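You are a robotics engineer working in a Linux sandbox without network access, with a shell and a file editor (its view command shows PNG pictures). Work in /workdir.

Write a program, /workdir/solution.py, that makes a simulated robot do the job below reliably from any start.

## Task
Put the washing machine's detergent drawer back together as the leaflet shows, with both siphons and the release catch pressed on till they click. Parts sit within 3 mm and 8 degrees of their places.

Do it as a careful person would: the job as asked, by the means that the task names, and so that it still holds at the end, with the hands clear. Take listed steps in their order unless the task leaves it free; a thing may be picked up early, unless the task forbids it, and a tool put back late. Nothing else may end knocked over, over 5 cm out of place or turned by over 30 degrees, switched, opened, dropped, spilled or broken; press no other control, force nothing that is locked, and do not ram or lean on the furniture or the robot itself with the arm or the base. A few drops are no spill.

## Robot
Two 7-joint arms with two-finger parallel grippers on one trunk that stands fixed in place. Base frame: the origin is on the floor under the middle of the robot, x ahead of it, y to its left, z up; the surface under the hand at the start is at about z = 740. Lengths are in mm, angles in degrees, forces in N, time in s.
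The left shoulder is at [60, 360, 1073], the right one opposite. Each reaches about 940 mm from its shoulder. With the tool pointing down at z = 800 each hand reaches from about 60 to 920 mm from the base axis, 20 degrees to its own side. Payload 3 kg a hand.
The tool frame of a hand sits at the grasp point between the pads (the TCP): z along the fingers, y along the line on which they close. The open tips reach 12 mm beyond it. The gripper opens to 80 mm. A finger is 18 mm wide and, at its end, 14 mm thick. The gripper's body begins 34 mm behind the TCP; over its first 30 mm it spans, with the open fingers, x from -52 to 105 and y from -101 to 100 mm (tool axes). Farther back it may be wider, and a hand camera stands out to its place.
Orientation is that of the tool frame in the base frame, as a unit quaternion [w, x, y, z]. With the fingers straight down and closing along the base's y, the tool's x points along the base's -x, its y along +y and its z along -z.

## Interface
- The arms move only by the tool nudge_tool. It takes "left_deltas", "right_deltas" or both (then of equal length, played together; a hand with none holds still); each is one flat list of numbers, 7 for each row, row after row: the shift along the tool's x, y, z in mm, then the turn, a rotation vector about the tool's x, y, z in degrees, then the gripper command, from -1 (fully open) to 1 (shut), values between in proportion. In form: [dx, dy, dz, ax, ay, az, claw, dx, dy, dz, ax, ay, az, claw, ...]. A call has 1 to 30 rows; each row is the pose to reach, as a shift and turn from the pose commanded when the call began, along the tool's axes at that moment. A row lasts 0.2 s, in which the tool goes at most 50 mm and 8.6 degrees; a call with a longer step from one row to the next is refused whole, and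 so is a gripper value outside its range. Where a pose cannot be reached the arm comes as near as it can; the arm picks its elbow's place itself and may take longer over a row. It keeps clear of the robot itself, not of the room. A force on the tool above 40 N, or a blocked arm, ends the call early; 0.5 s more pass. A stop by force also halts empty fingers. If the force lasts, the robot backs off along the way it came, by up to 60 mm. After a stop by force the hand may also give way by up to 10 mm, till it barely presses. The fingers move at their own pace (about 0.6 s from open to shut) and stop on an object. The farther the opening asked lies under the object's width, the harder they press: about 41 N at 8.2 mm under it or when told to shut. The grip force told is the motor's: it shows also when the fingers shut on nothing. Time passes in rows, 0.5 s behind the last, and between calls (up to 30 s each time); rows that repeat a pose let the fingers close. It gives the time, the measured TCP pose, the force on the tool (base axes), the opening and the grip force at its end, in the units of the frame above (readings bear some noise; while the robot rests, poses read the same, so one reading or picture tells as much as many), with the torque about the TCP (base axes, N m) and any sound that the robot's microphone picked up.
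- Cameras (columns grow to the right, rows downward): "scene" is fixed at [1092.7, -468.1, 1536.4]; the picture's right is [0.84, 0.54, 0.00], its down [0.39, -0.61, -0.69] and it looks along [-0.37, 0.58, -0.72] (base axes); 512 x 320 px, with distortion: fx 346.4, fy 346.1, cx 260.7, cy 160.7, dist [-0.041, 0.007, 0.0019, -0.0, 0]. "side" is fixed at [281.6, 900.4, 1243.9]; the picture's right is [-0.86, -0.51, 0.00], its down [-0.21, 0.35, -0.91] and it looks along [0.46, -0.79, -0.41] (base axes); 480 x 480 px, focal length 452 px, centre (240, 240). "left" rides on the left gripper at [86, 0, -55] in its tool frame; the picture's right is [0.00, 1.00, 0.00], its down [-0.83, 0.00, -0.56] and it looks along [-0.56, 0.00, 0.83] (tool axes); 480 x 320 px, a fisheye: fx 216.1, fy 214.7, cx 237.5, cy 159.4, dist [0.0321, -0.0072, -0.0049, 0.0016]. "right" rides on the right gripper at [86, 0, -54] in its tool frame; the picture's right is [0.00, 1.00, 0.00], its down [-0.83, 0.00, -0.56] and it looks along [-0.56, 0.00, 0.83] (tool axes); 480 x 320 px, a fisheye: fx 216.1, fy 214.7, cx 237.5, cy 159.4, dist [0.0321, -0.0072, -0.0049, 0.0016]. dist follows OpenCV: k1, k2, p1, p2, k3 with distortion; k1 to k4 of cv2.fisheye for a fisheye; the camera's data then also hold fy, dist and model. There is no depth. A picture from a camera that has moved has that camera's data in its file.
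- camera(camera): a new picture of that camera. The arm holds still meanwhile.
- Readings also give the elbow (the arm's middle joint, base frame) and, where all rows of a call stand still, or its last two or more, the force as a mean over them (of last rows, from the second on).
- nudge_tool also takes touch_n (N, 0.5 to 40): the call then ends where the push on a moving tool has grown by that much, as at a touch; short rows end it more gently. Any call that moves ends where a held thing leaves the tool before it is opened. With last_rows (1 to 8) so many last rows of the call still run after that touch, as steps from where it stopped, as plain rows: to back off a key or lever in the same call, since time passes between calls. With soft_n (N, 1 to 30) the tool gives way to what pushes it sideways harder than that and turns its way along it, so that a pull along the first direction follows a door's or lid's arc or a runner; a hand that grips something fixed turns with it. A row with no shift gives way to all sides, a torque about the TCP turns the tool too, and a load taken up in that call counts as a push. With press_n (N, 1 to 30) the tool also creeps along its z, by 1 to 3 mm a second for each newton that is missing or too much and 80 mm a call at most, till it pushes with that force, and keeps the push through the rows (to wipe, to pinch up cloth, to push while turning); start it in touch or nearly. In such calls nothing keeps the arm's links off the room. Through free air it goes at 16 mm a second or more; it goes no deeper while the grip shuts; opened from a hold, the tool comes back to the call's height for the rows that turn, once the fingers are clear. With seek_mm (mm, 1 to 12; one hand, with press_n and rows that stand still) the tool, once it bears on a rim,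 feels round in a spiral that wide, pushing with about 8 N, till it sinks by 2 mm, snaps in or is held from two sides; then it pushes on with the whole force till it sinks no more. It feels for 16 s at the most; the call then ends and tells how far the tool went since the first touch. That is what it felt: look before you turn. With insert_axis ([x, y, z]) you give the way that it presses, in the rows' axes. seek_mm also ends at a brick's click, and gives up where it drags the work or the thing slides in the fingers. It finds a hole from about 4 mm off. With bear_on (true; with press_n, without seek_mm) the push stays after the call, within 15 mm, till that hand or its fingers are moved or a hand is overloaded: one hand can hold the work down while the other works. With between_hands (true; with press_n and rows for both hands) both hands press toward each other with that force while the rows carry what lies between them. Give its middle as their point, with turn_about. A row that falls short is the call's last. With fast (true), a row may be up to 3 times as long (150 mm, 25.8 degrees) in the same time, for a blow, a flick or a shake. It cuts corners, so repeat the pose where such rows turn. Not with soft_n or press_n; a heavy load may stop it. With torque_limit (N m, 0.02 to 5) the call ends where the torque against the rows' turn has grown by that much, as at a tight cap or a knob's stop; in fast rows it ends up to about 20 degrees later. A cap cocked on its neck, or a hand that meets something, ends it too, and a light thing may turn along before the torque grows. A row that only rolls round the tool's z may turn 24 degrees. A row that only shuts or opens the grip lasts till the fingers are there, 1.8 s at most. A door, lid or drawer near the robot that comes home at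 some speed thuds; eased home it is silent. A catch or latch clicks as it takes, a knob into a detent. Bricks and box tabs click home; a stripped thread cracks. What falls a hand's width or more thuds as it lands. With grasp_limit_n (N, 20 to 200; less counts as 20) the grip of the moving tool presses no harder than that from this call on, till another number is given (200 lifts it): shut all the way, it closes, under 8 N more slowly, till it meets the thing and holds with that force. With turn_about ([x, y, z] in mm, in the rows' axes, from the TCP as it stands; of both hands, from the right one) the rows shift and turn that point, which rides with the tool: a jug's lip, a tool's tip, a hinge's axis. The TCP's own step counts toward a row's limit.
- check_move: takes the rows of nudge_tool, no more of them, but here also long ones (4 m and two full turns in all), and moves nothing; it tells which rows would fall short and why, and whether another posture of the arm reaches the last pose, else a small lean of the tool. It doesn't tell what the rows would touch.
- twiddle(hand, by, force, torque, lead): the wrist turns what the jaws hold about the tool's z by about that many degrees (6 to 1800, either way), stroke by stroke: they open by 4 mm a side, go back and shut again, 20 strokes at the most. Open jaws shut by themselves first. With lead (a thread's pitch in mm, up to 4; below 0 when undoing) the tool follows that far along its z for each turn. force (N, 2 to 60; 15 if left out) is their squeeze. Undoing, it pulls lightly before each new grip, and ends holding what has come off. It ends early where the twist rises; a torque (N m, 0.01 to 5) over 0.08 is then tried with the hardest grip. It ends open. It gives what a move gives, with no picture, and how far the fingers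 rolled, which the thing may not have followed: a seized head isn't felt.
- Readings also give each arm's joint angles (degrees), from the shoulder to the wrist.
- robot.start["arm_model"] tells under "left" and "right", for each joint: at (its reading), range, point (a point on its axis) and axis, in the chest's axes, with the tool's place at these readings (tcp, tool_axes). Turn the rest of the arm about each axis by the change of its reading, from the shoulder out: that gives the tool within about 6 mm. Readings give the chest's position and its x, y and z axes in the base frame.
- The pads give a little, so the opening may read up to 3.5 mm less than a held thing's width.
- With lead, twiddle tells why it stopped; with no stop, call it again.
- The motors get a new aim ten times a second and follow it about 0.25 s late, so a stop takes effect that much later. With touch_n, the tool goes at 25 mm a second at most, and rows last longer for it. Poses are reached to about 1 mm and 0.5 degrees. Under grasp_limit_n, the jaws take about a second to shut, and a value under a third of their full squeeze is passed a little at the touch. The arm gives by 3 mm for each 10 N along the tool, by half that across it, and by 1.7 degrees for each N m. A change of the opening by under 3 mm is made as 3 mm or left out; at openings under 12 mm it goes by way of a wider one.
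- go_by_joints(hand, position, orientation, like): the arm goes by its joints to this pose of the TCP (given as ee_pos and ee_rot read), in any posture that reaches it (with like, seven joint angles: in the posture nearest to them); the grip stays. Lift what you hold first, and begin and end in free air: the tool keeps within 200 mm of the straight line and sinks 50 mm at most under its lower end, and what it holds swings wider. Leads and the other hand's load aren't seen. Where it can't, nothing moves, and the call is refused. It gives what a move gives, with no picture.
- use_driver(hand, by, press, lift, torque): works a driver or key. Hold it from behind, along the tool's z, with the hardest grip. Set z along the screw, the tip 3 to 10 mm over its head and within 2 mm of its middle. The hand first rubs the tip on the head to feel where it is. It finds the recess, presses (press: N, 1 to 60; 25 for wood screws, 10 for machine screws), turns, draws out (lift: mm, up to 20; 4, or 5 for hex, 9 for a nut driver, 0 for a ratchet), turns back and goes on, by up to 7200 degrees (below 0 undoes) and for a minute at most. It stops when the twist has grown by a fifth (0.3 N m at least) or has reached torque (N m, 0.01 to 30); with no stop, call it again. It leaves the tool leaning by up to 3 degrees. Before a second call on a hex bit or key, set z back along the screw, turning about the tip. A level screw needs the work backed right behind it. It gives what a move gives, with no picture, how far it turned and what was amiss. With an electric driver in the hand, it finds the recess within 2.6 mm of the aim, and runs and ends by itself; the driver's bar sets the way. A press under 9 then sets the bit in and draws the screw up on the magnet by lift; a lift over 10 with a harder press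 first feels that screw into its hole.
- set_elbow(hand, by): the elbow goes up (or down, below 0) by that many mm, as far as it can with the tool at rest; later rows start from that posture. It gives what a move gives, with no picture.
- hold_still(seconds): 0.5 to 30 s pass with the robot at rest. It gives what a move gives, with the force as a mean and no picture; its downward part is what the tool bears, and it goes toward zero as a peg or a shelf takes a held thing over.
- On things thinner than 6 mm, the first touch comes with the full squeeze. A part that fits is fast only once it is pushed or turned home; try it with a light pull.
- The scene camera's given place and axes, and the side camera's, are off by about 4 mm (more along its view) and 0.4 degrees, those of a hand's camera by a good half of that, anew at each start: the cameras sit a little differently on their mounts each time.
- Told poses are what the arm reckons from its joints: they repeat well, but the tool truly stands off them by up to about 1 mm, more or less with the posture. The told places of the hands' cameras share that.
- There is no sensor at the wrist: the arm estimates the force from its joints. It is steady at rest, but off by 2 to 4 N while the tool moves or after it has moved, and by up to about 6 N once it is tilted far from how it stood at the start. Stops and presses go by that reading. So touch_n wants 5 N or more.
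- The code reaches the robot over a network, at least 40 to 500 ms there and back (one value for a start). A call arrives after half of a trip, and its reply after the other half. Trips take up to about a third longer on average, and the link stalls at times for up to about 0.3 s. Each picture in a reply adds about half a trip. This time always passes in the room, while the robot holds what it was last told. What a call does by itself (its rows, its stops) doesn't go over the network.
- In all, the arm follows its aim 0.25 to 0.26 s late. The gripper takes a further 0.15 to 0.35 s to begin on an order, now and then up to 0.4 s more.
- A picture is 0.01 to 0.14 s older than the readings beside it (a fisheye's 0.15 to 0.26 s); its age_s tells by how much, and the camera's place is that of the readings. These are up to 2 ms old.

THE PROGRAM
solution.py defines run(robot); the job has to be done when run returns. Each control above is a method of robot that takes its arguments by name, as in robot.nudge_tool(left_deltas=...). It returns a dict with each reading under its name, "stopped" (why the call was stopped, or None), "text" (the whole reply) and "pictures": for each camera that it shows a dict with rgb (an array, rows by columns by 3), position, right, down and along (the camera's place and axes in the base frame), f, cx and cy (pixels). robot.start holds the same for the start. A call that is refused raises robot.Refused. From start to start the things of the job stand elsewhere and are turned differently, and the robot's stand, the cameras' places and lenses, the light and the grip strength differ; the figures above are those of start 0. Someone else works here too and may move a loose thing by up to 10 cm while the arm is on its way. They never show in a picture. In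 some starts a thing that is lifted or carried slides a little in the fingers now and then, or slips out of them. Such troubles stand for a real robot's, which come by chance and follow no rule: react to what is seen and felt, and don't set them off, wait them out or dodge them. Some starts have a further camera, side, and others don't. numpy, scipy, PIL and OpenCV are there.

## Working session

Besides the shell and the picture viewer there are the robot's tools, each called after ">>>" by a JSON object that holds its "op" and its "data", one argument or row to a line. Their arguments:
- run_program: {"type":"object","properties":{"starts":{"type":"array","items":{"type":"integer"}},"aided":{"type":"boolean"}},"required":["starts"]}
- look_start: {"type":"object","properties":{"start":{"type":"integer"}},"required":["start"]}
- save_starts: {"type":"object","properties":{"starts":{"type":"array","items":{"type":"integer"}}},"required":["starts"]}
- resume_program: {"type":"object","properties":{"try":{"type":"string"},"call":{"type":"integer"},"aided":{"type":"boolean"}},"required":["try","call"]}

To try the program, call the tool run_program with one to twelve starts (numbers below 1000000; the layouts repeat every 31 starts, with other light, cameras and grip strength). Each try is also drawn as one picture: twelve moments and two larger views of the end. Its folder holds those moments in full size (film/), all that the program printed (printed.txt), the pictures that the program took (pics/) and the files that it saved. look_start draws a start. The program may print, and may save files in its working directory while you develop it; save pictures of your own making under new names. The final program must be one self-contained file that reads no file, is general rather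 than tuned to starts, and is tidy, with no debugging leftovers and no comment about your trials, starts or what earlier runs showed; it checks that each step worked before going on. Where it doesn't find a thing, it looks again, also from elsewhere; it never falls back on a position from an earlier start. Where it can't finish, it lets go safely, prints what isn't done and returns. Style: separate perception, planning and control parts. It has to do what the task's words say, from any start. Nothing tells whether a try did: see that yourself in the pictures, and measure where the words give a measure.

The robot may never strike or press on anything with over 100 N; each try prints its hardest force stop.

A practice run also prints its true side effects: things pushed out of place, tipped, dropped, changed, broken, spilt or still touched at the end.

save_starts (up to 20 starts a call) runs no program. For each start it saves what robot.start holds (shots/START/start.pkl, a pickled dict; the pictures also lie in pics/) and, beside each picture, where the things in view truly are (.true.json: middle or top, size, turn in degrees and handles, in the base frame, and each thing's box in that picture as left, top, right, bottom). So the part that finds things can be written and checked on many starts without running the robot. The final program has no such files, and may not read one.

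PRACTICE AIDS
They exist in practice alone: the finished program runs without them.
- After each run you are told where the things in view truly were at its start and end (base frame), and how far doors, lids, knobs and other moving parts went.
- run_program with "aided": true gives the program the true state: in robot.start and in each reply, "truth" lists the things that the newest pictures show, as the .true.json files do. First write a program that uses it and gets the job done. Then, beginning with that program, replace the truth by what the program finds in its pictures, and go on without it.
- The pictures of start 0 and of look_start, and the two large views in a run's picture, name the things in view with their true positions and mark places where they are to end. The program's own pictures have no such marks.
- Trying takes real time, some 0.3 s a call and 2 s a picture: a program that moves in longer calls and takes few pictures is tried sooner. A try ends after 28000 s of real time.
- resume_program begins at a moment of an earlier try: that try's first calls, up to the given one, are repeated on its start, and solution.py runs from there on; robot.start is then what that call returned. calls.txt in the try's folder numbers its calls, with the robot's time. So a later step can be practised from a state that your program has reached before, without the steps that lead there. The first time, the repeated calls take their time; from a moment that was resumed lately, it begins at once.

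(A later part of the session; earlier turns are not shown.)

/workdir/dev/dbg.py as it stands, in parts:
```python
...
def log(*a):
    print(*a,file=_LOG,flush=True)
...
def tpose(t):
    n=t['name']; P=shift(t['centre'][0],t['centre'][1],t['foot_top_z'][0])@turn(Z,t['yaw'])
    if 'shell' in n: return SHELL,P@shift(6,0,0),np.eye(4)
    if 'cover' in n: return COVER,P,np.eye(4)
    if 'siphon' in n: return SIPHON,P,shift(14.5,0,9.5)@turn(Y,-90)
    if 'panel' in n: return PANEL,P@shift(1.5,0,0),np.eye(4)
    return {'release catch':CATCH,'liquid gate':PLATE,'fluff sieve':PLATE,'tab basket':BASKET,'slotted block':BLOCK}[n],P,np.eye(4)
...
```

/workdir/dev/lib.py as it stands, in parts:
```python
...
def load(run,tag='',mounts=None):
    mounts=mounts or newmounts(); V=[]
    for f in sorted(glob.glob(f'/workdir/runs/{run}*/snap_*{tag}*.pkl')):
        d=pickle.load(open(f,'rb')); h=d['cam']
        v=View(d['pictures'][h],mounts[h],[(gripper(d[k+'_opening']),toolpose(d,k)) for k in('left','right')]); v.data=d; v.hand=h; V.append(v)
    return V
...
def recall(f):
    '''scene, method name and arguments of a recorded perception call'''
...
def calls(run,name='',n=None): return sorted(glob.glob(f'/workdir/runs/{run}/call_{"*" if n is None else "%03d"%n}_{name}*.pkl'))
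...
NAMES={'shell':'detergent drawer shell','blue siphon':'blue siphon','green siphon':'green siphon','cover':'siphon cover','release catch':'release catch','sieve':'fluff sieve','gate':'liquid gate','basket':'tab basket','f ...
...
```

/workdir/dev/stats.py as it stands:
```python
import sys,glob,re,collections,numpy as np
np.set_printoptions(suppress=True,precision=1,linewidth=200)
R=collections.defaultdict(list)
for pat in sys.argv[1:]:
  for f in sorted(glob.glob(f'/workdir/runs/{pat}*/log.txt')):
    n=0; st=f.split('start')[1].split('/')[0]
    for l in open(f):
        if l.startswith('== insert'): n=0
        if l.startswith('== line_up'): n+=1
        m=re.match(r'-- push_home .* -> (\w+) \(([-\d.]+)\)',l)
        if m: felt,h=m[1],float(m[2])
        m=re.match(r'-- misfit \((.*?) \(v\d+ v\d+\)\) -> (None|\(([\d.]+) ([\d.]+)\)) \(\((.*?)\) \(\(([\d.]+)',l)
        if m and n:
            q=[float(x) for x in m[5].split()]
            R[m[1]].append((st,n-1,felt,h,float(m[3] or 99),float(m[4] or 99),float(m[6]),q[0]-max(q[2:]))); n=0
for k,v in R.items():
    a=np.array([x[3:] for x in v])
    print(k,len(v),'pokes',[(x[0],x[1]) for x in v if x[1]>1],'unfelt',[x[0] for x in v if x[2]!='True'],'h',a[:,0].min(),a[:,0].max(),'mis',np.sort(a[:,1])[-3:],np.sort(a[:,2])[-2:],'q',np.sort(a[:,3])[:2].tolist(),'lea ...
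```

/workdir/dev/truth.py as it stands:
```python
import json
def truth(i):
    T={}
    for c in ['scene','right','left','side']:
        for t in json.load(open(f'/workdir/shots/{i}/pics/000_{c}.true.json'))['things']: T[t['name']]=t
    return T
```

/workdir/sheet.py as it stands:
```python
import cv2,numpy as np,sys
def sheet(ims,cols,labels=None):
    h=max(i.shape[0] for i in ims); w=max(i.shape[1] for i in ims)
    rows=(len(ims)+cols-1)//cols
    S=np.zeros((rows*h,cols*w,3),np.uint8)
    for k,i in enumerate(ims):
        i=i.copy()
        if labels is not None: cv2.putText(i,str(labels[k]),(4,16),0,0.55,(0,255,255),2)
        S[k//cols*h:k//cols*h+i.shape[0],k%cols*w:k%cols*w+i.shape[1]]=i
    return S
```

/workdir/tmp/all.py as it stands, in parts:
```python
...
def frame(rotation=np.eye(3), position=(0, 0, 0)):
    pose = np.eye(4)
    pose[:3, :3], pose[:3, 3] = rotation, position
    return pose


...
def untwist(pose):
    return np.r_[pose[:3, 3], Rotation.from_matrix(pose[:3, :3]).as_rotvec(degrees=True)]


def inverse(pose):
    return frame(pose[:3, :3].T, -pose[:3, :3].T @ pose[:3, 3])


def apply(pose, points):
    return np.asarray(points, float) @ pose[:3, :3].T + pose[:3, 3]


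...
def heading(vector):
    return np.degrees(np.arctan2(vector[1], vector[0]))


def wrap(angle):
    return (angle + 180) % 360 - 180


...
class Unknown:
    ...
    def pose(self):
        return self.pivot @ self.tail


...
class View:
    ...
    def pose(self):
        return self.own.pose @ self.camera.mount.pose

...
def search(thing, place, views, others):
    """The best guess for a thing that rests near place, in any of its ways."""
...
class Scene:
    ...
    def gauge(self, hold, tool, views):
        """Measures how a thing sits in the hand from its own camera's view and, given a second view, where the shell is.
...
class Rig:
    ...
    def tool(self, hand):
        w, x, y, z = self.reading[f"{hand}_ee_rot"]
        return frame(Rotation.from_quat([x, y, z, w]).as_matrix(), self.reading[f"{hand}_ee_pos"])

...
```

```bash
cd /workdir && python dev/stats.py 014; for s in 63 66; do echo ==== $s; awk '/== insert/{buf=""} {buf=buf"\n"$0} END{print buf}' runs/014_start$s/log.txt | sed 's/  */ /g; s/ q \[[^]]*\]//' | cut -c1-250 | grep -v snap | head -120; done
```

```text
blue siphon 11 pokes [] unfelt [] h -1.74 1.05 mis [1.3 1.3 1.5] [0.4 0.4] q [0.43, 0.44] lead [0.18, 0.19]
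green siphon 9 pokes [] unfelt [] h -1.22 0.84 mis [0.9 1.1 1.2] [0.3 0.4] q [0.35, 0.44] lead [0.11, 0.13]
cover 9 pokes [('73', 2)] unfelt [] h 0.65 1.64 mis [1.7 1.8 1.9] [0.5 0.6] q [0.6, 0.63] lead [0.32, 0.33]
release catch 8 pokes [] unfelt [] h -1.58 0.41 mis [1.4 1.7 2.1] [1.2 1.2] q [0.41, 0.58] lead [0.15, 0.17]
sieve 7 pokes [] unfelt [] h 0.48 1.66 mis [1.1 1.5 2.5] [0.6 0.6] q [0.38, 0.39] lead [-0.01, 0.03]
gate 7 pokes [] unfelt [] h -0.62 1.26 mis [1.2 1.7 2. ] [0.5 0.5] q [0.47, 0.53] lead [0.13, 0.13]
basket 7 pokes [] unfelt [] h 0.17 1.69 mis [1.  1.2 1.3] [0.8 1.1] q [0.55, 0.58] lead [0.11, 0.11]
front panel 9 pokes [('62', 3), ('63', 8), ('65', 3), ('66', 8), ('67', 6), ('69', 2), ('69', 2), ('72', 8)] unfelt ['62', '63', '69'] h 0.64 3.1 mis [2.  2.  2.1] [1.2 1.3] q [0.41, 0.45] lead [0.03, 0.11]
==== 63

== insert ([488.5 -4.8 739.6 y-94.1 t0.2])
 [484] t=735.7 nudge r n=6 [489.7, 3.2, 856.2] F [-0.6, -1.1, -1.2] o 18.0
 [485] t=737.2 nudge l n=1 [400.2, 429.9, 1039.4] F [0.5, 0.9, 2.2] o 80.1
 [486] t=740.4 go_by l n=0 {'like': [15.0, -6.0, -1.0, 146.0, 43.0, 41.0, -108.0]} [491.0, 197.2, 961.9] F [-0.9, -0.6, 0.7] o 80.1
 [487] t=741.3 nudge l n=1 [490.7, 197.5, 962.0] F [-0.7, -0.5, 0.5] o 80.1
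== line_up ([-133.3 -0.0 0.0 y0.0 t0.0] 46)
-- gauge (Hold(right front panel w16) (v105 v106)) -> True ((0.42 0.46) ((0.44 321 [ 1.6 0. -0.3 0.1 0.2 0.6] [0.4 0.2 0.4 0.3 0.3 0.2]) (0.56 455 [-0.3 0.2 0.4 0. 0.2 -0.6] [0.2 0.3 0.3 0.1 0.2 0.1]) [ 0.3 0.1 0.6 -0. 0. 0. ])) [489.8 -4.7 797.5 y-9
 [490] t=745.0 nudge r n=6 [489.8, 3.3, 844.9] F [-1.8, -0.9, 0.3] o 18.0
== line_up ([-133.3 -0.0 0.0 y0.0 t0.0] 42.50 (0 0))
-- gauge (Hold(right front panel w16) (v107 v108)) -> True ((0.45 0.45) ((0.45 318 [ 0.3 -0.2 -0.4 0.3 -0. 0.2] [0.4 0.2 0.5 0.4 0.3 0.2]) (0.55 431 [ 0.8 0.4 1.3 -0.1 0.2 -0.1] [0.2 0.4 0.3 0.1 0.2 0.1]) [ 0.3 0.5 0.6 -0. 0. -0. ])) [490.2 -4.2 786.
 [493] t=748.4 nudge r n=5 [489.8, 3.5, 841.6] F [-0.2, -2.8, -2.2] o 18.0
 [494] t=749.4 nudge r n=2 [489.8, 3.5, 841.7] F [-0.3, -2.8, -2.2] o 18.0
 [495] t=750.5 nudge r n=2 [490.8, 4.2, 842.4] F [-0.2, -0.8, -1.7] o 18.0
 [496] t=751.7 nudge r n=2 [490.6, 3.2, 842.1] F [-0.5, -1.8, -1.3] o 18.0
 [497] t=752.8 nudge r n=2 [489.6, 3.5, 841.9] F [-0.4, -2.2, -1.4] o 18.0
 [498] t=754.1 nudge r n=2 [490.1, 4.4, 841.4] F [0.9, -0.9, -1.3] o 18.0
 [499] t=755.2 nudge r n=2 [490.1, 3.3, 842.5] F [-1.4, 0.4, -0.8] o 18.0
 [500] t=757.1 nudge r n=6 [490.8, 3.5, 833.9] F [-1.4, -1.7, 1.3] o 18.0
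== push_home ([-133.3 -0.0 0.0 y0.0 t0.0])
 [501] t=759.8 nudge r n=10 [491.2, 3.6, 800.3] F [-2.1, -1.7, 2.2] o 18.0
 [502] t=760.9 nudge r n=2 [491.2, 3.9, 800.1] F [-4.2, -1.5, 7.8] o 18.0
 [503] t=761.8 nudge r n=1 [490.2, 4.1, 800.1] F [-0.3, -0.1, 0.3] o 18.0
-- push_home ([-133.3 -0.0 0.0 y0.0 t0.0]) -> True (0.70) 0.0s
 [504] t=763.5 nudge r n=3 [490.3, 4.0, 800.0] F [-0.3, -0.3, -0.3] o 25.1
 [505] t=765.2 nudge r n=5 [490.5, 3.7, 844.1] F [-1.0, 0.5, -1.5] o 25.1
-- misfit (front panel (v109 v110)) -> (1.88 0.73) ((0.52 0.50 0.25 0.27 0.22 0.20 0.28 0.25 0.29 0.23 0.16 0.12 0.19) ((0.52 413 [-0.5 0.2 2. -0.6 0. 0. ] [0.4 0.2 0.6 0.4 0.3 0.1]) (0.72 477 [-0.4 -0.9 -0. -0.1 -0. -0.2] [0.1 0.2 0.2 0.1 0.1 0.1]))
 [508] t=767.2 nudge l n=1 [490.8, 197.4, 962.1] F [-0.7, -0.8, 0.4] o 80.1
 [509] t=770.4 go_by l n=0 {'like': [-11.0, -34.0, -1.0, 156.0, -0.0, 58.0, -11.0]} [399.6, 430.0, 1040.3] F [1.0, -0.1, 1.1] o 80.1
 [510] t=771.3 nudge l n=1 [399.9, 429.7, 1040.2] F [0.9, -0.2, 1.0] o 80.1
 [511] t=773.4 nudge r n=4 [490.8, 3.4, 869.0] F [-1.9, -0.2, -0.5] o 79.6
 [512] t=777.2 go_by r n=0 {'like': [-11.0, -34.0, -1.0, 156.0, -0.0, 58.0, -11.0]} [399.9, -430.0, 1039.8] F [-0.1, 0.1, 0.3] o 79.6
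 [513] t=778.2 nudge r n=1 [400.0, -429.9, 1039.7] F [-1.6, -0.2, 1.0] o 79.6
cpu 72.23823965 wall 1396.962928533554
==== 66

== insert ([466.1 -72.6 740.3 y91.9 t0.1])
 [368] t=586.7 nudge l n=7 [607.0, 545.3, 929.2] F [0.1, -0.1, 0.0] o 18.0
 [369] t=590.8 go_by l n=0 {'like': [45.0, 19.0, 2.0, 116.0, -1.0, 45.0, -130.0]} [467.0, -80.7, 928.6] F [1.2, 0.7, 2.6] o 18.0
 [370] t=592.5 nudge l n=5 [466.5, -80.3, 856.9] F [0.0, 0.5, 1.8] o 18.0
 [371] t=593.9 nudge r n=1 [400.0, -429.8, 1040.1] F [1.1, -0.2, -1.5] o 79.9
 [372] t=597.4 go_by r n=0 {'like': [10.0, 1.0, 1.0, 140.0, 38.0, 49.0, -123.0]} [503.0, -217.1, 937.6] F [-3.0, 0.3, -2.2] o 79.9
 [373] t=598.3 nudge r n=1 [503.1, -217.0, 937.5] F [-3.3, -0.1, -1.9] o 79.9
== line_up ([-133.3 -0.0 0.0 y-0.0 t0.0] 46)
-- gauge (Hold(left front panel w16) (v82 v83)) -> True ((0.44 0.44) ((0.45 309 [-0.4 0.2 0.8 -0.1 0.8 0.4] [0.3 0.2 0.4 0.4 0.3 0.2]) (0.67 422 [ 0.3 0.2 0.2 0. -0.1 0.1] [0.1 0.4 0.3 0.1 0.2 0.1]) [-0.4 0.1 -0.3 -0. -0. -0. ])) [466.3 -72.6 797.4 y
 [376] t=601.8 nudge l n=6 [467.2, -79.8, 845.8] F [-0.2, 0.8, 3.3] o 18.0
== line_up ([-133.3 -0.0 0.0 y-0.0 t0.0] 42.50 (0 0))
-- gauge (Hold(left front panel w16) (v84 v85)) -> True ((0.43 0.44) ((0.45 311 [ 0. 0.1 -0.3 -0.1 -0.2 -0. ] [0.3 0.2 0.5 0.4 0.3 0.2]) (0.62 422 [-0.4 -0. -0.1 -0. -0.1 -0. ] [0.1 0.4 0.3 0.2 0.2 0.1]) [ 0.1 0.4 0. -0. 0. 0. ])) [466.1 -72.3 786.8 
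 [379] t=605.1 nudge l n=5 [467.6, -80.1, 841.5] F [2.2, -0.3, 1.5] o 18.0
 [380] t=606.2 nudge l n=2 [467.2, -80.4, 841.4] F [0.2, 2.0, 2.4] o 18.0
 [381] t=608.1 nudge l n=6 [467.6, -80.5, 838.3] F [-0.3, -1.3, 12.6] o 18.0
 [382] t=609.4 nudge l n=3 [467.1, -80.4, 842.8] F [-0.3, 0.6, -1.5] o 18.0
== line_up ([-133.3 -0.0 0.0 y-0.0 t0.0] 42.50 (0 0))
-- gauge (Hold(left front panel w16) (v86 v87)) -> True ((0.45 0.49) ((0.51 319 [ 0.1 0.5 -0.4 0.1 0. -0.7] [0.3 0.1 0.5 0.4 0.3 0.1]) (0.61 421 [ 0.2 0. 0.2 0. -0.1 0. ] [0.1 0.4 0.3 0.2 0.2 0.1]) [ 0.2 0.4 -0.4 -0. 0. -0. ])) [466.2 -72.9 784.3 y92
 [385] t=612.1 nudge l n=2 [467.4, -79.8, 841.1] F [0.2, -0.6, 1.1] o 18.0
 [386] t=614.0 nudge l n=6 [468.2, -80.5, 838.6] F [-0.6, -0.8, 10.8] o 18.0
 [387] t=615.3 nudge l n=3 [466.9, -79.6, 843.1] F [-0.2, 0.9, -1.0] o 18.0
== line_up ([-133.3 -0.0 0.0 y-0.0 t0.0] 42.50 (0 0.70))
-- gauge (Hold(left front panel w16) (v88 v89)) -> True ((0.52 0.53) ((0.53 316 [ 0.3 -0. 0.2 0.1 0.1 -0.1] [0.3 0.1 0.5 0.3 0.3 0.1]) (0.60 415 [ 0.1 0.2 -0.1 0. -0.2 -0. ] [0.1 0.4 0.3 0.2 0.2 0.1]) [ 0.1 0.4 -0.4 -0. 0. -0. ])) [466.4 -72.0 784.4 
 [390] t=617.6 nudge l n=2 [467.1, -79.7, 841.4] F [0.9, 0.3, 1.1] o 18.0
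 [391] t=618.8 nudge l n=2 [466.0, -80.0, 841.2] F [1.9, -0.3, 0.6] o 18.0
 [392] t=619.8 nudge l n=2 [465.9, -78.9, 841.2] F [0.9, -0.2, 2.3] o 18.0
 [393] t=621.0 nudge l n=2 [466.4, -79.8, 840.8] F [1.1, 0.3, 1.4] o 18.0
 [394] t=622.9 nudge l n=6 [466.7, -80.1, 838.7] F [-2.5, 1.3, 11.5] o 18.0
 [395] t=624.2 nudge l n=3 [466.9, -79.5, 843.2] F [0.5, 0.3, -0.3] o 18.0
== line_up ([-133.3 -0.0 0.0 y-0.0 t0.0] 42.50 (0 -0.70))
-- gauge (Hold(left front panel w16) (v90 v91)) -> True ((0.51 0.52) ((0.52 319 [ 0. 0.1 -0.2 0.2 -0.1 0. ] [0.3 0.1 0.5 0.4 0.3 0.1]) (0.62 424 [-0. 0. -0.1 0.1 -0.1 0. ] [0.1 0.4 0.3 0.1 0.2 0.1]) [ 0.2 0.2 -0.4 -0. 0. -0. ])) [466.4 -72.0 784.6 y9
 [398] t=627.0 nudge l n=5 [468.0, -79.7, 840.9] F [0.0, -2.0, 0.6] o 18.0
 [399] t=628.9 nudge l n=6 [468.5, -79.9, 838.6] F [-0.3, 1.1, 12.4] o 18.0
 [400] t=630.2 nudge l n=3 [468.3, -78.7, 842.7] F [1.5, 0.0, 0.2] o 18.0
== line_up ([-133.3 -0.0 0.0 y-0.0 t0.0] 42.50 (0.80 0))
-- gauge (Hold(left front panel w16) (v92 v93)) -> True ((0.50 0.52) ((0.52 321 [-0. 0.2 0.3 -0. -0. 0.1] [0.3 0.1 0.6 0.4 0.3 0.1]) (0.62 414 [-0.1 -0.2 0.1 0. -0.1 -0. ] [0.1 0.4 0.3 0.2 0.2 0.1]) [ 0.3 0.3 -0.3 -0. 0. -0. ])) [467.9 -72.0 783.8 y9
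 [403] t=632.5 nudge l n=2 [466.6, -79.0, 841.0] F [1.4, 0.2, -0.6] o 18.0
 [404] t=633.6 nudge l n=2 [467.0, -78.9, 841.9] F [1.1, 0.2, 0.6] o 18.0
 [405] t=635.5 nudge l n=6 [467.3, -79.1, 838.8] F [-1.5, 0.4, 9.7] o 18.0
 [406] t=636.9 nudge l n=3 [467.1, -77.8, 843.7] F [0.6, -2.8, 1.0] o 18.0
== line_up ([-133.3 -0.0 0.0 y-0.0 t0.0] 42.50 (-0.80 0))
-- gauge (Hold(left front panel w16) (v94 v95)) -> True ((0.50 0.52) ((0.52 318 [ 0.2 0. 0.1 0.1 -0.2 0. ] [0.3 0.1 0.6 0.4 0.3 0.1]) (0.61 431 [ 0. -0.1 0.1 0. -0.1 0. ] [0.1 0.4 0.3 0.2 0.2 0.1]) [ 0.2 0.3 -0.2 -0. 0. 0. ])) [466.9 -70.5 784.8 y91.
 [409] t=640.3 nudge l n=8 [467.4, -80.7, 841.3] F [-0.3, 0.7, 2.7] o 18.0
 [410] t=641.4 nudge l n=2 [467.4, -80.7, 841.3] F [-0.3, 0.7, 2.7] o 18.0
 [411] t=642.5 nudge l n=2 [466.0, -80.1, 841.5] F [-0.9, -1.3, 1.0] o 18.0
 [412] t=643.6 nudge l n=2 [467.4, -79.8, 841.9] F [0.5, -0.5, 0.2] o 18.0
 [413] t=644.7 nudge l n=2 [466.6, -80.8, 841.4] F [-0.7, 0.2, 1.1] o 18.0
 [414] t=645.8 nudge l n=2 [466.9, -80.3, 841.5] F [-1.1, 0.4, 1.2] o 18.0
 [415] t=647.7 nudge l n=6 [467.3, -80.7, 837.9] F [-0.7, 3.7, 10.0] o 18.0
 [416] t=649.0 nudge l n=3 [467.2, -79.8, 843.1] F [1.0, -0.5, 0.4] o 18.0
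== line_up ([-133.3 -0.0 0.0 y-0.0 t0.0] 42.50 (0.70 1.30))
-- gauge (Hold(left front panel w16) (v96 v97)) -> True ((0.51 0.51) ((0.52 318 [-0.5 -0.2 0.2 -0. 0.2 -0.1] [0.3 0.1 0.6 0.4 0.3 0.1]) (0.61 425 [-0.2 0. 0.1 -0. -0.1 0. ] [0.1 0.4 0.3 0.2 0.2 0.1]) [ 0.1 0.6 -0.3 -0. 0. -0. ])) [466.7 -72.8 784.0 y
 [419] t=651.3 nudge l n=2 [465.7, -79.6, 842.0] F [2.2, -0.3, -0.3] o 18.0
 [420] t=652.4 nudge l n=2 [466.4, -79.2, 841.5] F [-0.9, -0.3, 1.0] o 18.0
 [421] t=653.5 nudge l n=2 [465.9, -79.0, 841.8] F [-0.1, 0.1, -0.5] o 18.0
 [422] t=654.6 nudge l n=2 [466.0, -79.1, 841.6] F [-0.6, 1.3, 2.5] o 18.0
 [423] t=655.8 nudge l n=2 [465.7, -78.9, 841.4] F [0.1, 0.1, 0.0] o 18.0
 [424] t=656.9 nudge l n=2 [466.2, -78.8, 842.0] F [-0.1, 0.6, -0.5] o 18.0
 [425] t=658.8 nudge l n=6 [466.5, -79.2, 838.8] F [-3.4, 1.0, 14.3] o 18.0
 [426] t=660.0 nudge l n=3 [466.1, -78.5, 843.9] F [-0.7, -0.3, -1.0] o 18.0
== line_up ([-133.3 -0.0 0.0 y-0.0 t0.0] 42.50 (-0.70 -1.30))
-- gauge (Hold(left front panel w16) (v98 v99)) -> True ((0.52 0.52) ((0.52 320 [ 0.2 -0.1 -0.1 0.1 0.2 -0. ] [0.3 0.1 0.5 0.3 0.3 0.1]) (0.62 412 [ 0.2 -0. -0.1 0. -0.1 -0. ] [0.1 0.4 0.3 0.2 0.2 0.1]) [ 0.1 0.5 -0.3 -0. 0. -0. ])) [465.6 -71.3 784.
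 [429] t=663.6 nudge l n=8 [468.5, -80.7, 841.7] F [-0.8, -1.9, 0.0] o 18.0
 [430] t=664.7 nudge l n=2 [468.5, -80.7, 841.7] F [-0.7, -2.0, 0.1] o 18.0
 [431] t=665.8 nudge l n=2 [469.1, -80.2, 841.4] F [0.7, -0.2, 1.0] o 18.0
 [432] t=666.9 nudge l n=2 [468.9, -80.3, 841.2] F [1.0, -0.2, 0.8] o 18.0
 [433] t=668.0 nudge l n=2 [468.9, -80.3, 841.2] F [1.0, -0.2, 0.7] o 18.0
 [434] t=669.9 nudge l n=6 [468.8, -80.2, 833.7] F [-1.2, 0.1, 3.5] o 18.0
== push_home ([-133.3 -0.0 0.0 y-0.0 t0.0])
 [435] t=672.6 nudge l n=10 [468.8, -80.3, 800.3] F [-1.8, 0.8, 7.6] o 18.0
 [436] t=673.7 nudge l n=2 [469.2, -80.6, 800.2] F [-3.1, 0.5, 12.9] o 18.0
 [437] t=674.8 nudge l n=2 [468.9, -80.0, 800.4] F [0.2, -0.4, 6.3] o 18.0
-- push_home ([-133.3 -0.0 0.0 y-0.0 t0.0]) -> True (1.46) 0.0s
 [438] t=676.5 nudge l n=3 [469.2, -80.1, 799.6] F [-0.9, -0.4, 3.6] o 25.0
 [439] t=678.3 nudge l n=5 [468.9, -79.9, 845.1] F [-2.2, -0.4, -1.1] o 25.0
-- misfit (front panel (v100 v101)) -> (1.70 0.68) ((0.45 0.45 0.27 0.23 0.20 0.21 0.26 0.25 0.29 0.20 0.18 0.13 0.17) ((0.45 418 [ 0.5 -0.5 1.7 0.6 -0. -0.1] [0.3 0.3 0.5 0.5 0.3 0.1]) (0.68 468 [ 0.5 0. 0. -0. -0.1 0.2] [0.1 0.2 0.3 0.1 0.1 0.1])))
 [442] t=681.0 nudge l n=4 [468.8, -80.0, 869.6] F [2.1, -0.5, 0.2] o 79.9
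 [443] t=684.7 go_by l n=0 {'like': [-11.0, -34.0, -1.0, 156.0, -0.0, 58.0, -11.0]} [399.7, 430.3, 1040.1] F [1.0, -2.4, 0.9] o 79.9
 [444] t=685.6 nudge l n=1 [399.9, 429.8, 1040.1] F [0.7, -0.5, 2.1] o 79.9
 [445] t=686.5 nudge r n=1 [503.0, -216.7, 937.5] F [-1.6, -1.0, -1.6] o 79.9
 [446] t=690.0 go_by r n=0 {'like': [-11.0, -34.0, -1.0, 156.0, -0.0, 58.0, -11.0]} [399.8, -430.1, 1039.9] F [1.1, -0.1, -1.0] o 79.9
 [447] t=690.9 nudge r n=1 [400.0, -429.9, 1040.0] F [1.1, -0.1, -1.0] o 79.9
cpu 67.517793369 wall 1230.7570316791534
```

```bash
cd /workdir && cat > dev/t30.py <<'E'
exec(open('/workdir/dev/lib.py').read())
import re
for st in (62,63,65,66,67,69,72):
    run=f'014_start{st}'; L=open(f'/workdir/runs/{run}/log.txt').read().split('\n')
    fs=[f for f in calls(run,'gauge')]
    print('==',st)
    for f in fs:
        c=pickle.load(open(f,'rb'))
        if c['args'][0][2]!='front panel' or len(c['args'][2][1])<2: continue
        sc,name,args=recall(f); hold,tool,views=args
        sc.gauge(*args)
        T={**views[0].truth,**views[1].truth}
        _,S,_=tpose(T[NAMES['shell']]); tp=T['front panel']
        rel=apply(inverse(S),tp['centre']); est=apply(inverse(sc.shell.pose),hold.thing.middle)
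        n=views[1].n; i=next(k for k,l in enumerate(L) if f'snap {n} ' in l)
        nxt=next(l for l in L[i:] if l.startswith('== '))
        print(n,'true',rel,f"yaw {wrap(tp['yaw']-heading(S[:3,0])):.1f} tilt {tp['tilt']}",'est-true',est-rel,f'{wrap(heading(hold.thing.pose[:3,0])-heading(sc.shell.pose[:3,0])):.1f}', 'rot',untwist(inverse(sc.shell.pose)@hold.thing.pose)[3:], nxt[3:12], nxt[-14:])
    f=calls(run,'misfit')[-1]; sc,name,args=recall(f); T={**args[2][0].truth,**args[2][1].truth}; _,S,_=tpose(T[NAMES['shell']]); tp=T['front panel']
    print('final',apply(inverse(S),tp['centre']),f"yaw {wrap(tp['yaw']-heading(S[:3,0])):.1f} tilt {tp['tilt']}",tp)
E
python dev/t30.py
```

```text
== 62
97 true [-135.8    -1.75   91.  ] yaw 0.0 tilt 0 est-true [ 0.28  1.16 -0.1 ] 0.1 rot [-0.25  0.17  0.09] line_up ( ] 42.50 (0 0))
99 true [-134.32   -0.07   79.  ] yaw 0.0 tilt 0 est-true [-0.52  0.58  0.3 ] 0.1 rot [0.26 0.1  0.1 ] line_up ( ] 42.50 (0 0))
101 true [-133.94   -1.     77.  ] yaw 0.0 tilt 0 est-true [-0.56  0.91  0.38] -0.1 rot [ 0.28 -0.2  -0.1 ] line_up ( 2.50 (0 0.70))
103 true [-134.32   -0.07   77.  ] yaw 0.0 tilt 0 est-true [-0.62  0.83  1.02] 0.0 rot [-0.01 -0.47  0.05] push_home 0 y-0.0 t0.0])
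final [-135.99    1.41   34.  ] yaw 0.0 tilt 2 {'name': 'front panel', 'centre': [469.0, -125.0, 774.0], 'size': [30.0, 170.0, 66.0], 'yaw': 68.0, 'tilt': 2, 'foot_top_z': [741.0, 808.0]}
== 63
84 true [-136.31   -0.09   91.  ] yaw 0.0 tilt 0 est-true [ 0.74 -0.33  0.35] 0.3 rot [0.1  0.15 0.26] line_up ( ] 42.50 (0 0))
86 true [-135.38    0.98   79.  ] yaw 0.0 tilt 0 est-true [ 0.55 -0.51  0.1 ] -0.5 rot [-0.2   0.12 -0.53] line_up ( ] 42.50 (0 0))
88 true [-135.31   -0.02   76.  ] yaw 0.0 tilt 1 est-true [ 0.62 -0.09  0.54] -0.3 rot [-0.5  -0.08 -0.25] line_up ( 2.50 (0 0.70))
90 true [-134.25   -0.95   78.  ] yaw 0.0 tilt 1 est-true [-0.13  0.17 -0.03] -0.2 rot [-0.48 -0.39 -0.23] line_up ( .50 (0 -0.70))
92 true [-135.31   -0.02   78.  ] yaw 0.0 tilt 1 est-true [ 0.55 -0.19 -0.04] -0.2 rot [-0.94 -0.1  -0.16] line_up ( 2.50 (0.80 0))
94 true [-134.18   -1.95   77.  ] yaw 0.0 tilt 1 est-true [-0.67  0.49  0.97] 0.4 rot [-0.87  0.43  0.42] line_up ( .50 (-0.80 0))
96 true [-133.32    0.12   77.  ] yaw 0.0 tilt 0 est-true [-0.43 -0.46  0.3 ] -0.1 rot [ 0.11  0.33 -0.09] line_up ( 0 (0.70 1.30))
98 true [-134.32    0.05   77.  ] yaw 0.0 tilt 1 est-true [-0.79 -0.69  0.17] 0.1 rot [ 0.11 -0.48  0.13] line_up ( (-0.70 -1.30))
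100 true [-133.39    1.12   77.  ] yaw 0.0 tilt 1 est-true [-0.59  0.44  0.67] -0.0 rot [-0.47 -0.11 -0.04] push_home .0 y0.0 t0.0])
106 true [-135.52    2.97   91.  ] yaw -1.0 tilt 0 est-true [ 0.78 -2.81 -0.91] -0.2 rot [ 0.03  0.1  -0.22] line_up ( ] 42.50 (0 0))
108 true [-135.52    2.97   80.  ] yaw -1.0 tilt 0 est-true [ 1.01 -3.41 -1.52] -0.3 rot [ 0.07  0.45 -0.3 ] push_home .0 y0.0 t0.0])
final [-136.46   -0.37   34.  ] yaw 0.0 tilt 2 {'name': 'front panel', 'centre': [491.0, -2.0, 774.0], 'size': [30.0, 170.0, 66.0], 'yaw': -95.0, 'tilt': 2, 'foot_top_z': [741.0, 808.0]}
== 65
86 true [-136.02   -0.27   90.  ] yaw 0.0 tilt 0 est-true [0.72 0.23 0.25] -0.7 rot [-0.77  0.15 -0.74] line_up ( ] 42.50 (0 0))
88 true [-135.02   -0.25   79.  ] yaw 0.0 tilt 0 est-true [-0.43  0.76 -0.24] -0.3 rot [ 0.01  0.05 -0.29] line_up ( ] 42.50 (0 0))
90 true [-135.     -1.25   78.  ] yaw 1.0 tilt 1 est-true [ 0.43  0.78 -1.01] -0.1 rot [-0.84 -0.19 -0.13] line_up ( 2.50 (0 0.70))
92 true [-135.02   -0.25   78.  ] yaw 1.0 tilt 1 est-true [ 0.42 -0.02 -0.96] 0.1 rot [-0.23  0.19  0.13] push_home .0 y0.0 t0.0])
final [-136.02   -0.27   34.  ] yaw 0.0 tilt 2 {'name': 'front panel', 'centre': [520.0, -112.0, 774.0], 'size': [30.0, 170.0, 66.0], 'yaw': 89.0, 'tilt': 2, 'foot_top_z': [741.0, 808.0]}
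== 66
83 true [-135.06    0.5    91.  ] yaw 0.0 tilt 0 est-true [ 0.19  0.06 -0.81] -0.3 rot [-0.49  0.07 -0.33] line_up ( ] 42.50 (0 0))
85 true [-134.06    0.47   80.  ] yaw 0.0 tilt 1 est-true [-0.48 -0.47 -0.12] -0.3 rot [ 0.21  0.14 -0.32] line_up ( ] 42.50 (0 0))
87 true [-135.06    0.5    77.  ] yaw 0.0 tilt 1 est-true [-0.34 -0.17  0.11] 0.4 rot [ 0.03 -0.29  0.43] line_up ( 2.50 (0 0.70))
89 true [-134.06    0.47   77.  ] yaw 0.0 tilt 1 est-true [-0.68 -0.34  0.48] 0.1 rot [-0.01 -0.41  0.1 ] line_up ( .50 (0 -0.70))
91 true [-134.06    0.47   77.  ] yaw -1.0 tilt 0 est-true [-0.67 -0.31  0.86] -0.3 rot [ 0.05 -0.26 -0.27] line_up ( 2.50 (0.80 0))
93 true [-133.1    -0.56   77.  ] yaw 0.0 tilt 0 est-true [-1.23 -0.75 -0.27] 0.2 rot [-0.05  0.19  0.16] line_up ( .50 (-0.80 0))
95 true [-132.06    0.4    78.  ] yaw -1.0 tilt 0 est-true [-0.96 -0.7  -0.26] -0.4 rot [-0.02 -0.35 -0.35] line_up ( 0 (0.70 1.30))
97 true [-134.06    0.47   77.  ] yaw -1.0 tilt 0 est-true [-1.03 -0.42 -0.1 ] -0.3 rot [-0.21  0.07 -0.33] line_up ( (-0.70 -1.30))
99 true [-133.03    1.43   78.  ] yaw 0.0 tilt 1 est-true [-0.58 -0.21 -0.03] 0.1 rot [-0.07 -0.03  0.14] push_home 0 y-0.0 t0.0])
final [-137.13   -1.42   34.  ] yaw 0.0 tilt 2 {'name': 'front panel', 'centre': [469.0, -76.0, 774.0], 'size': [30.0, 170.0, 66.0], 'yaw': 92.0, 'tilt': 2, 'foot_top_z': [741.0, 808.0]}
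== 67
95 true [-136.81    0.71   90.  ] yaw 0.0 tilt 0 est-true [ 1.8  -1.25  0.74] 0.3 rot [0.1  0.64 0.27] line_up ( ] 42.50 (0 0))
97 true [-136.11    1.41   78.  ] yaw 0.0 tilt 1 est-true [ 1.89 -0.92  1.18] -0.2 rot [ 0.11  0.4  -0.24] line_up ( ] 42.50 (0 0))
99 true [-136.81    0.71   76.  ] yaw 0.0 tilt 1 est-true [ 1.67 -0.47  0.42] -0.1 rot [ 0.01  0.53 -0.07] line_up ( 2.50 (0 0.70))
101 true [-136.11    1.41   77.  ] yaw 0.0 tilt 1 est-true [ 0.74 -1.55 -0.27] -0.1 rot [ 0.19  0.16 -0.1 ] line_up ( .50 (0 -0.70))
103 true [-135.4     2.12   78.  ] yaw 0.0 tilt 1 est-true [ 0.46 -0.58 -0.08] 0.0 rot [0.25 0.39 0.04] line_up ( 2.50 (0.80 0))
105 true [-136.11   -0.     77.  ] yaw 0.0 tilt 2 est-true [ 1.26 -0.91  0.05] 0.1 rot [-0.05 -0.09  0.06] line_up ( .50 (-0.80 0))
107 true [-134.69    1.41   78.  ] yaw 0.0 tilt 2 est-true [ 0.88 -1.07 -0.81] 0.1 rot [-0.    0.11  0.08] push_home .0 y0.0 t0.0])
final [-136.11    1.41   34.  ] yaw 0.0 tilt 2 {'name': 'front panel', 'centre': [446.0, 97.0, 774.0], 'size': [30.0, 170.0, 66.0], 'yaw': -45.0, 'tilt': 2, 'foot_top_z': [741.0, 808.0]}
== 69
100 true [-134.56    0.8    92.  ] yaw 0.0 tilt 0 est-true [0.71 0.94 1.02] -0.1 rot [ 0.4   0.27 -0.14] line_up ( ] 42.50 (0 0))
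102 true [-135.47   -0.28   78.  ] yaw 0.0 tilt 1 est-true [0.84 0.7  1.84] -0.1 rot [ 0.06  0.01 -0.13] line_up ( ] 42.50 (0 0))
104 true [-135.38   -1.28   75.  ] yaw 1.0 tilt 2 est-true [1.15 0.77 2.  ] 0.4 rot [-1.15 -0.05  0.42] push_home 0 y-0.0 t0.0])
110 true [-135.38   -1.28   93.  ] yaw 1.0 tilt 1 est-true [ 0.02  2.3  -1.24] 0.2 rot [ 0.96 -0.33  0.22] line_up ( ] 42.50 (0 0))
112 true [-134.3    -2.19   80.  ] yaw 1.0 tilt 2 est-true [-0.48  2.58 -0.29] 0.1 rot [-0.36 -0.4   0.13] line_up ( ] 42.50 (0 0))
114 true [-134.3    -2.19   78.  ] yaw 0.0 tilt 0 est-true [-0.37  1.82 -0.07] -0.3 rot [ 0.59  0.24 -0.28] push_home .0 y0.0 t0.0])
final [-136.46   -0.37   34.  ] yaw 0.0 tilt 2 {'name': 'front panel', 'centre': [657.0, 49.0, 774.0], 'size': [30.0, 170.0, 66.0], 'yaw': 175.0, 'tilt': 2, 'foot_top_z': [741.0, 808.0]}
== 72
87 true [-134.8     1.73   91.  ] yaw -1.0 tilt 0 est-true [ 0.48 -1.06 -0.18] 0.6 rot [0.06 0.53 0.59] line_up ( ] 42.50 (0 0))
89 true [-135.28    0.4    79.  ] yaw -1.0 tilt 1 est-true [-0.13 -0.55 -0.47] 0.2 rot [-0.12  0.16  0.2 ] line_up ( ] 42.50 (0 0))
91 true [-134.8     1.73   78.  ] yaw -1.0 tilt 1 est-true [ 0.43 -1.21 -0.85] -0.0 rot [ 0.01  0.28 -0.02] line_up ( 2.50 (0 0.70))
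93 true [-135.7     1.31   79.  ] yaw -1.0 tilt 1 est-true [ 0.37 -1.25 -1.49] 0.0 rot [-0.12 -0.13  0.  ] line_up ( .50 (0 -0.70))
95 true [-134.8     1.73   78.  ] yaw -1.0 tilt 1 est-true [ 0.62 -1.16 -0.42] -0.0 rot [-0.16  0.22 -0.05] line_up ( 2.50 (0.80 0))
97 true [-134.38    0.82   78.  ] yaw -1.0 tilt 1 est-true [ 0.1  -1.4  -0.35] -0.1 rot [ 0.16 -0.09 -0.08] line_up ( .50 (-0.80 0))
99 true [-135.28    0.4    78.  ] yaw -1.0 tilt 1 est-true [ 1.07  0.14 -0.16] -0.2 rot [ 0.04 -0.05 -0.16] line_up ( 0 (0.70 1.30))
101 true [-136.61    0.88   78.  ] yaw -1.0 tilt 1 est-true [ 0.68 -1.01 -0.17] -0.1 rot [ 0.06  0.   -0.07] line_up ( (-0.70 -1.30))
103 true [-136.13    2.21   78.  ] yaw -1.0 tilt 1 est-true [ 1.97 -0.97 -0.36] -0.1 rot [ 0.36  0.02 -0.06] push_home 0 y-0.0 t0.0])
final [-136.61   -1.4    34.  ] yaw 0.0 tilt 2 {'name': 'front panel', 'centre': [620.0, 23.0, 774.0], 'size': [30.0, 170.0, 66.0], 'yaw': -116.0, 'tilt': 2, 'foot_top_z': [741.0, 808.0]}
```

```bash
cd /workdir && cat > dev/t31.py <<'E'
exec(open('/workdir/dev/lib.py').read())
import re
part=sys.argv[1]
for run in sys.argv[2:]:
    L=open(f'/workdir/runs/{run}/log.txt').read().split('\n')
    print('==',run); rows=[]
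    for f in calls(run,'gauge'):
        c=pickle.load(open(f,'rb'))
        if c['args'][0][2]!=part or len(c['args'][2][1])<2: continue
        sc,name,args=recall(f); hold,tool,views=args
        sc.gauge(*args)
        n=views[1].n; i=next(k for k,l in enumerate(L) if f'snap {n} ' in l)
        j=next(k for k in range(i,len(L)) if L[k].startswith('== '))
        ok='push_home' in L[j]
        pos=lambda l: np.array(eval(re.search(r'\[[-\d.]+, [-\d.]+, [-\d.]+\]',l)[0]))
        nl=[l for l in L[i:j] if 'nudge' in l]
        if len(nl)<2: continue
        k=-1 if ok else -2
        a,b=pos(nl[k-1]),pos(nl[k])
        rel=lambda p: apply(inverse(sc.shell.pose),apply(frame(tool[:3,:3],p)@hold.grasp,(0,0,0)))
        print(n,'OK ' if ok else 'no ',rel(a),rel(b),'shell',sc.shell.pose[:3,3],f'{heading(sc.shell.pose[:3,0]):.2f}','tool',a,b,'rot',untwist(inverse(sc.shell.pose)@hold.thing.pose)[3:])
        if ok:
            k=next(k for k in range(j,len(L)) if L[k].startswith('-- push_home')); print('    home',rel(pos(L[k-1])))
E
python dev/t31.py "front panel" 014_start{62,63,65,66,67,69,72}
```

```text
== 014_start62
99 no  [-133.11   -0.3    42.3 ] [-133.68   -1.28   39.79] shell [520.15   1.24 739.48] 68.03 tool [ 468.2 -129.2  839.8] [ 468.9 -130.1  837.3] rot [0.26 0.1  0.1 ]
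101 no  [-133.15    0.18   42.59] [-133.61   -0.     40.09] shell [520.08   1.11 739.45] 68.12 tool [ 467.7 -129.4  839.7] [ 467.7 -129.9  837.2] rot [ 0.28 -0.2  -0.1 ]
103 OK  [-133.13    0.67   42.23] [-132.47    0.4    34.03] shell [520.21   1.24 739.32] 68.11 tool [ 466.7 -129.1  838.9] [ 467.2 -128.6  830.7] rot [-0.01 -0.47  0.05]
    home [-132.84    0.6     2.23]
== 014_start63
86 no  [-133.25   -0.45   42.5 ] [-133.84    0.72   39.9 ] shell [ 479.69 -138.72  739.3 ] -94.30 tool [490.2   1.9 840.3] [491.4   2.4 837.7] rot [-0.2   0.12 -0.53]
88 no  [-133.23   -0.61   43.24] [-133.57   -0.03   39.44] shell [ 479.79 -138.64  739.47] -94.20 tool [490.1   1.8 841.5] [490.7   2.1 837.7] rot [-0.5  -0.08 -0.25]
90 no  [-132.94    0.12   42.68] [-133.44    1.49   39.19] shell [ 479.71 -138.58  739.45] -94.22 tool [490.8   1.6 840.6] [492.2   2.  837.1] rot [-0.48 -0.39 -0.23]
92 no  [-133.21   -2.06   42.86] [-133.31   -0.66   39.06] shell [ 479.78 -138.77  739.43] -94.21 tool [489.2   1.6 840.7] [490.6   1.6 836.9] rot [-0.94 -0.1  -0.16]
94 no  [-133.37   -0.92   42.76] [-133.81   -0.45   40.46] shell [ 479.62 -139.37  739.38] -94.23 tool [490.3   0.5 840.2] [490.8   0.9 837.9] rot [-0.87  0.43  0.42]
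96 no  [-134.66   -0.03   42.19] [-135.28    0.22   40.19] shell [ 479.96 -139.19  739.35] -94.18 tool [490.4   1.6 839.6] [490.7   2.2 837.6] rot [ 0.11  0.33 -0.09]
98 no  [-132.19    1.72   42.59] [-132.84    2.48   40.39] shell [ 479.87 -139.65  739.18] -94.21 tool [492.6  -0.4 839.9] [493.4   0.2 837.7] rot [ 0.11 -0.48  0.13]
100 OK  [-133.98   -1.94   43.07] [-133.91   -1.53   34.47] shell [ 479.84 -139.19  739.21] -94.21 tool [489.2   1.5 840. ] [489.6   1.4 831.4] rot [-0.47 -0.11 -0.04]
    home [-134.6    -1.78    2.27]
108 OK  [-133.3    -0.09   43.07] [-133.57    0.63   34.47] shell [ 479.23 -137.07  741.33] -94.81 tool [490.1   3.3 842.5] [490.8   3.5 833.9] rot [ 0.07  0.45 -0.3 ]
    home [-134.16    0.12    0.67]
== 014_start65
88 no  [-133.66   -0.07   42.56] [-134.15   -0.57   39.16] shell [521.96  25.92 739.65] 89.07 tool [ 520.3 -115.6  840.3] [ 520.8 -116.1  836.9] rot [ 0.01  0.05 -0.29]
90 no  [-133.05   -1.06   43.  ] [-133.66   -1.06   39.1 ] shell [522.32  25.82 739.86] 89.04 tool [ 520.5 -115.4  841.2] [ 520.5 -116.   837.3] rot [-0.84 -0.19 -0.13]
92 OK  [-133.92    0.39   42.64] [-133.81    0.11   34.34] shell [522.02  25.94 739.57] 89.07 tool [ 519.5 -115.7  840.9] [ 519.8 -115.6  832.6] rot [-0.23  0.19  0.13]
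    home [-134.13    1.06    0.94]
== 014_start66
85 no  [-133.72    0.14   42.48] [-133.84   -0.25   39.37] shell [461.74  60.76 739.9 ] 91.96 tool [467.2 -80.4 841.4] [467.6 -80.5 838.3] rot [ 0.21  0.14 -0.32]
87 no  [-133.15    0.05   42.42] [-133.88   -0.73   39.92] shell [461.97  60.78 740.21] 91.98 tool [467.4 -79.8 841.1] [468.2 -80.5 838.6] rot [ 0.03 -0.29  0.43]
89 no  [-133.18    0.64   42.19] [-133.49    0.36   40.09] shell [462.1   60.97 739.87] 91.97 tool [466.4 -79.8 840.8] [466.7 -80.1 838.7] rot [-0.01 -0.41  0.1 ]
91 no  [-133.32   -0.9    42.56] [-133.54   -1.39   40.26] shell [462.1   61.02 739.91] 91.98 tool [468.  -79.7 840.9] [468.5 -79.9 838.6] rot [ 0.05 -0.26 -0.27]
93 no  [-133.09   -0.04   42.93] [-133.3    -0.32   39.83] shell [462.08  60.87 740.12] 91.96 tool [467.  -78.9 841.9] [467.3 -79.1 838.8] rot [-0.05  0.19  0.16]
95 no  [-133.81   -0.03   42.55] [-134.23   -0.4    38.95] shell [462.13  60.74 740.09] 91.99 tool [466.9 -80.3 841.5] [467.3 -80.7 837.9] rot [-0.02 -0.35 -0.35]
97 no  [-132.6     0.89   42.8 ] [-133.01    0.61   39.6 ] shell [461.95  60.76 740.05] 92.03 tool [466.2 -78.8 842. ] [466.5 -79.2 838.8] rot [-0.21  0.07 -0.33]
99 OK  [-133.99   -1.54   42.26] [-133.89   -1.43   34.76] shell [462.19  60.76 739.93] 92.03 tool [468.9 -80.3 841.2] [468.8 -80.2 833.7] rot [-0.07 -0.03  0.14]
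    home [-133.7    -1.47    1.46]
== 014_start67
97 no  [-132.82   -0.02   42.77] [-132.98   -0.16   40.37] shell [541.17   0.33 739.33] -45.06 tool [441.3 100.3 840. ] [441.1 100.3 837.6] rot [ 0.11  0.4  -0.24]
99 no  [-134.03    0.18   42.6 ] [-133.05    0.18   39.5 ] shell [541.06   0.27 740.21] -45.11 tool [440.7 101.2 840.6] [441.4 100.5 837.5] rot [ 0.01  0.53 -0.07]
101 no  [-133.19    0.47   42.32] [-132.49    0.75   39.22] shell [541.1    0.02 740.21] -45.17 tool [441.4 101.  840.7] [442.1 100.7 837.6] rot [ 0.19  0.16 -0.1 ]
103 no  [-133.81   -0.15   42.31] [-133.11    0.28   39.21] shell [541.16   0.23 739.97] -45.14 tool [440.4 100.5 840.6] [441.2 100.3 837.5] rot [0.25 0.39 0.04]
105 no  [-132.17    0.34   42.65] [-131.96    0.27   38.95] shell [541.57   0.34 739.92] -45.18 tool [441.9 100.1 841.1] [442.   99.9 837.4] rot [-0.05 -0.09  0.06]
107 OK  [-133.73    0.13   42.29] [-134.1     0.34   34.19] shell [541.6    0.32 739.73] -45.15 tool [440.9 100.9 840.7] [440.8 101.3 832.6] rot [-0.    0.11  0.08]
    home [-133.38    0.58    1.19]
== 014_start69
102 no  [-132.88   -0.34   41.74] [-133.91    1.08   39.65] shell [520.1   60.61 739.54] 175.22 tool [661.4  52.1 839.3] [662.3  50.6 837.2] rot [ 0.06  0.01 -0.13]
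104 OK  [-133.13   -0.9    42.41] [-133.48   -0.62   34.11] shell [519.88  60.67 739.65] 175.24 tool [661.4  51.2 839.9] [661.7  50.9 831.6] rot [-1.15 -0.05  0.42]
    home [-134.05   -1.07    3.12]
112 no  [-133.     -0.21   42.22] [-133.86   -0.78   39.62] shell [520.67  59.4  739.34] 175.46 tool [661.4  49.6 839.4] [662.3  50.1 836.8] rot [-0.36 -0.4   0.13]
114 OK  [-133.68    0.93   42.12] [-133.73    0.52   34.62] shell [521.06  59.47 738.89] 175.44 tool [661.7  48.9 839.1] [661.8  49.3 831.6] rot [ 0.59  0.24 -0.28]
    home [-133.8     1.      1.72]
== 014_start72
89 no  [-133.1     0.22   42.53] [-134.03    0.55   38.83] shell [563.1  -99.64 739.98] -115.35 tool [622.8  28.3 841.6] [623.5  29.  837.9] rot [-0.12  0.16  0.2 ]
91 no  [-133.93    0.33   42.64] [-134.2     0.2    38.74] shell [563.11 -99.   740.16] -115.34 tool [623.3  29.3 842. ] [623.3  29.6 838.1] rot [ 0.01  0.28 -0.02]
93 no  [-133.03    0.78   42.42] [-133.71    0.57   38.82] shell [563.12 -99.44 740.67] -115.35 tool [623.6  28.3 841.8] [623.7  29.  838.2] rot [-0.12 -0.13  0.  ]
95 no  [-133.72   -0.4    42.28] [-134.09   -0.57   38.58] shell [563.07 -99.4  740.12] -115.33 tool [622.7  29.2 841.5] [622.7  29.6 837.8] rot [-0.16  0.22 -0.05]
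97 no  [-132.35    0.13   42.45] [-132.93    0.19   38.65] shell [563.4  -99.42 739.99] -115.34 tool [622.6  28.1 841.7] [622.9  28.6 837.9] rot [ 0.16 -0.09 -0.08]
99 no  [-133.91   -0.14   42.84] [-134.76    0.02   38.34] shell [562.8  -99.56 739.95] -115.24 tool [622.3  29.2 842. ] [622.8  29.9 837.5] rot [ 0.04 -0.05 -0.16]
101 no  [-132.43    1.52   42.73] [-133.2     1.27   38.63] shell [ 562.36 -100.24  739.71] -115.36 tool [623.   26.7 841.8] [623.1  27.5 837.7] rot [ 0.06  0.   -0.07]
103 OK  [-133.66   -0.9    42.64] [-134.01   -0.62   34.64] shell [ 562.34 -100.22  739.84] -115.28 tool [621.   28.9 841.7] [621.4  29.1 833.7] rot [ 0.36  0.02 -0.06]
    home [-133.93   -0.56    0.64]
```

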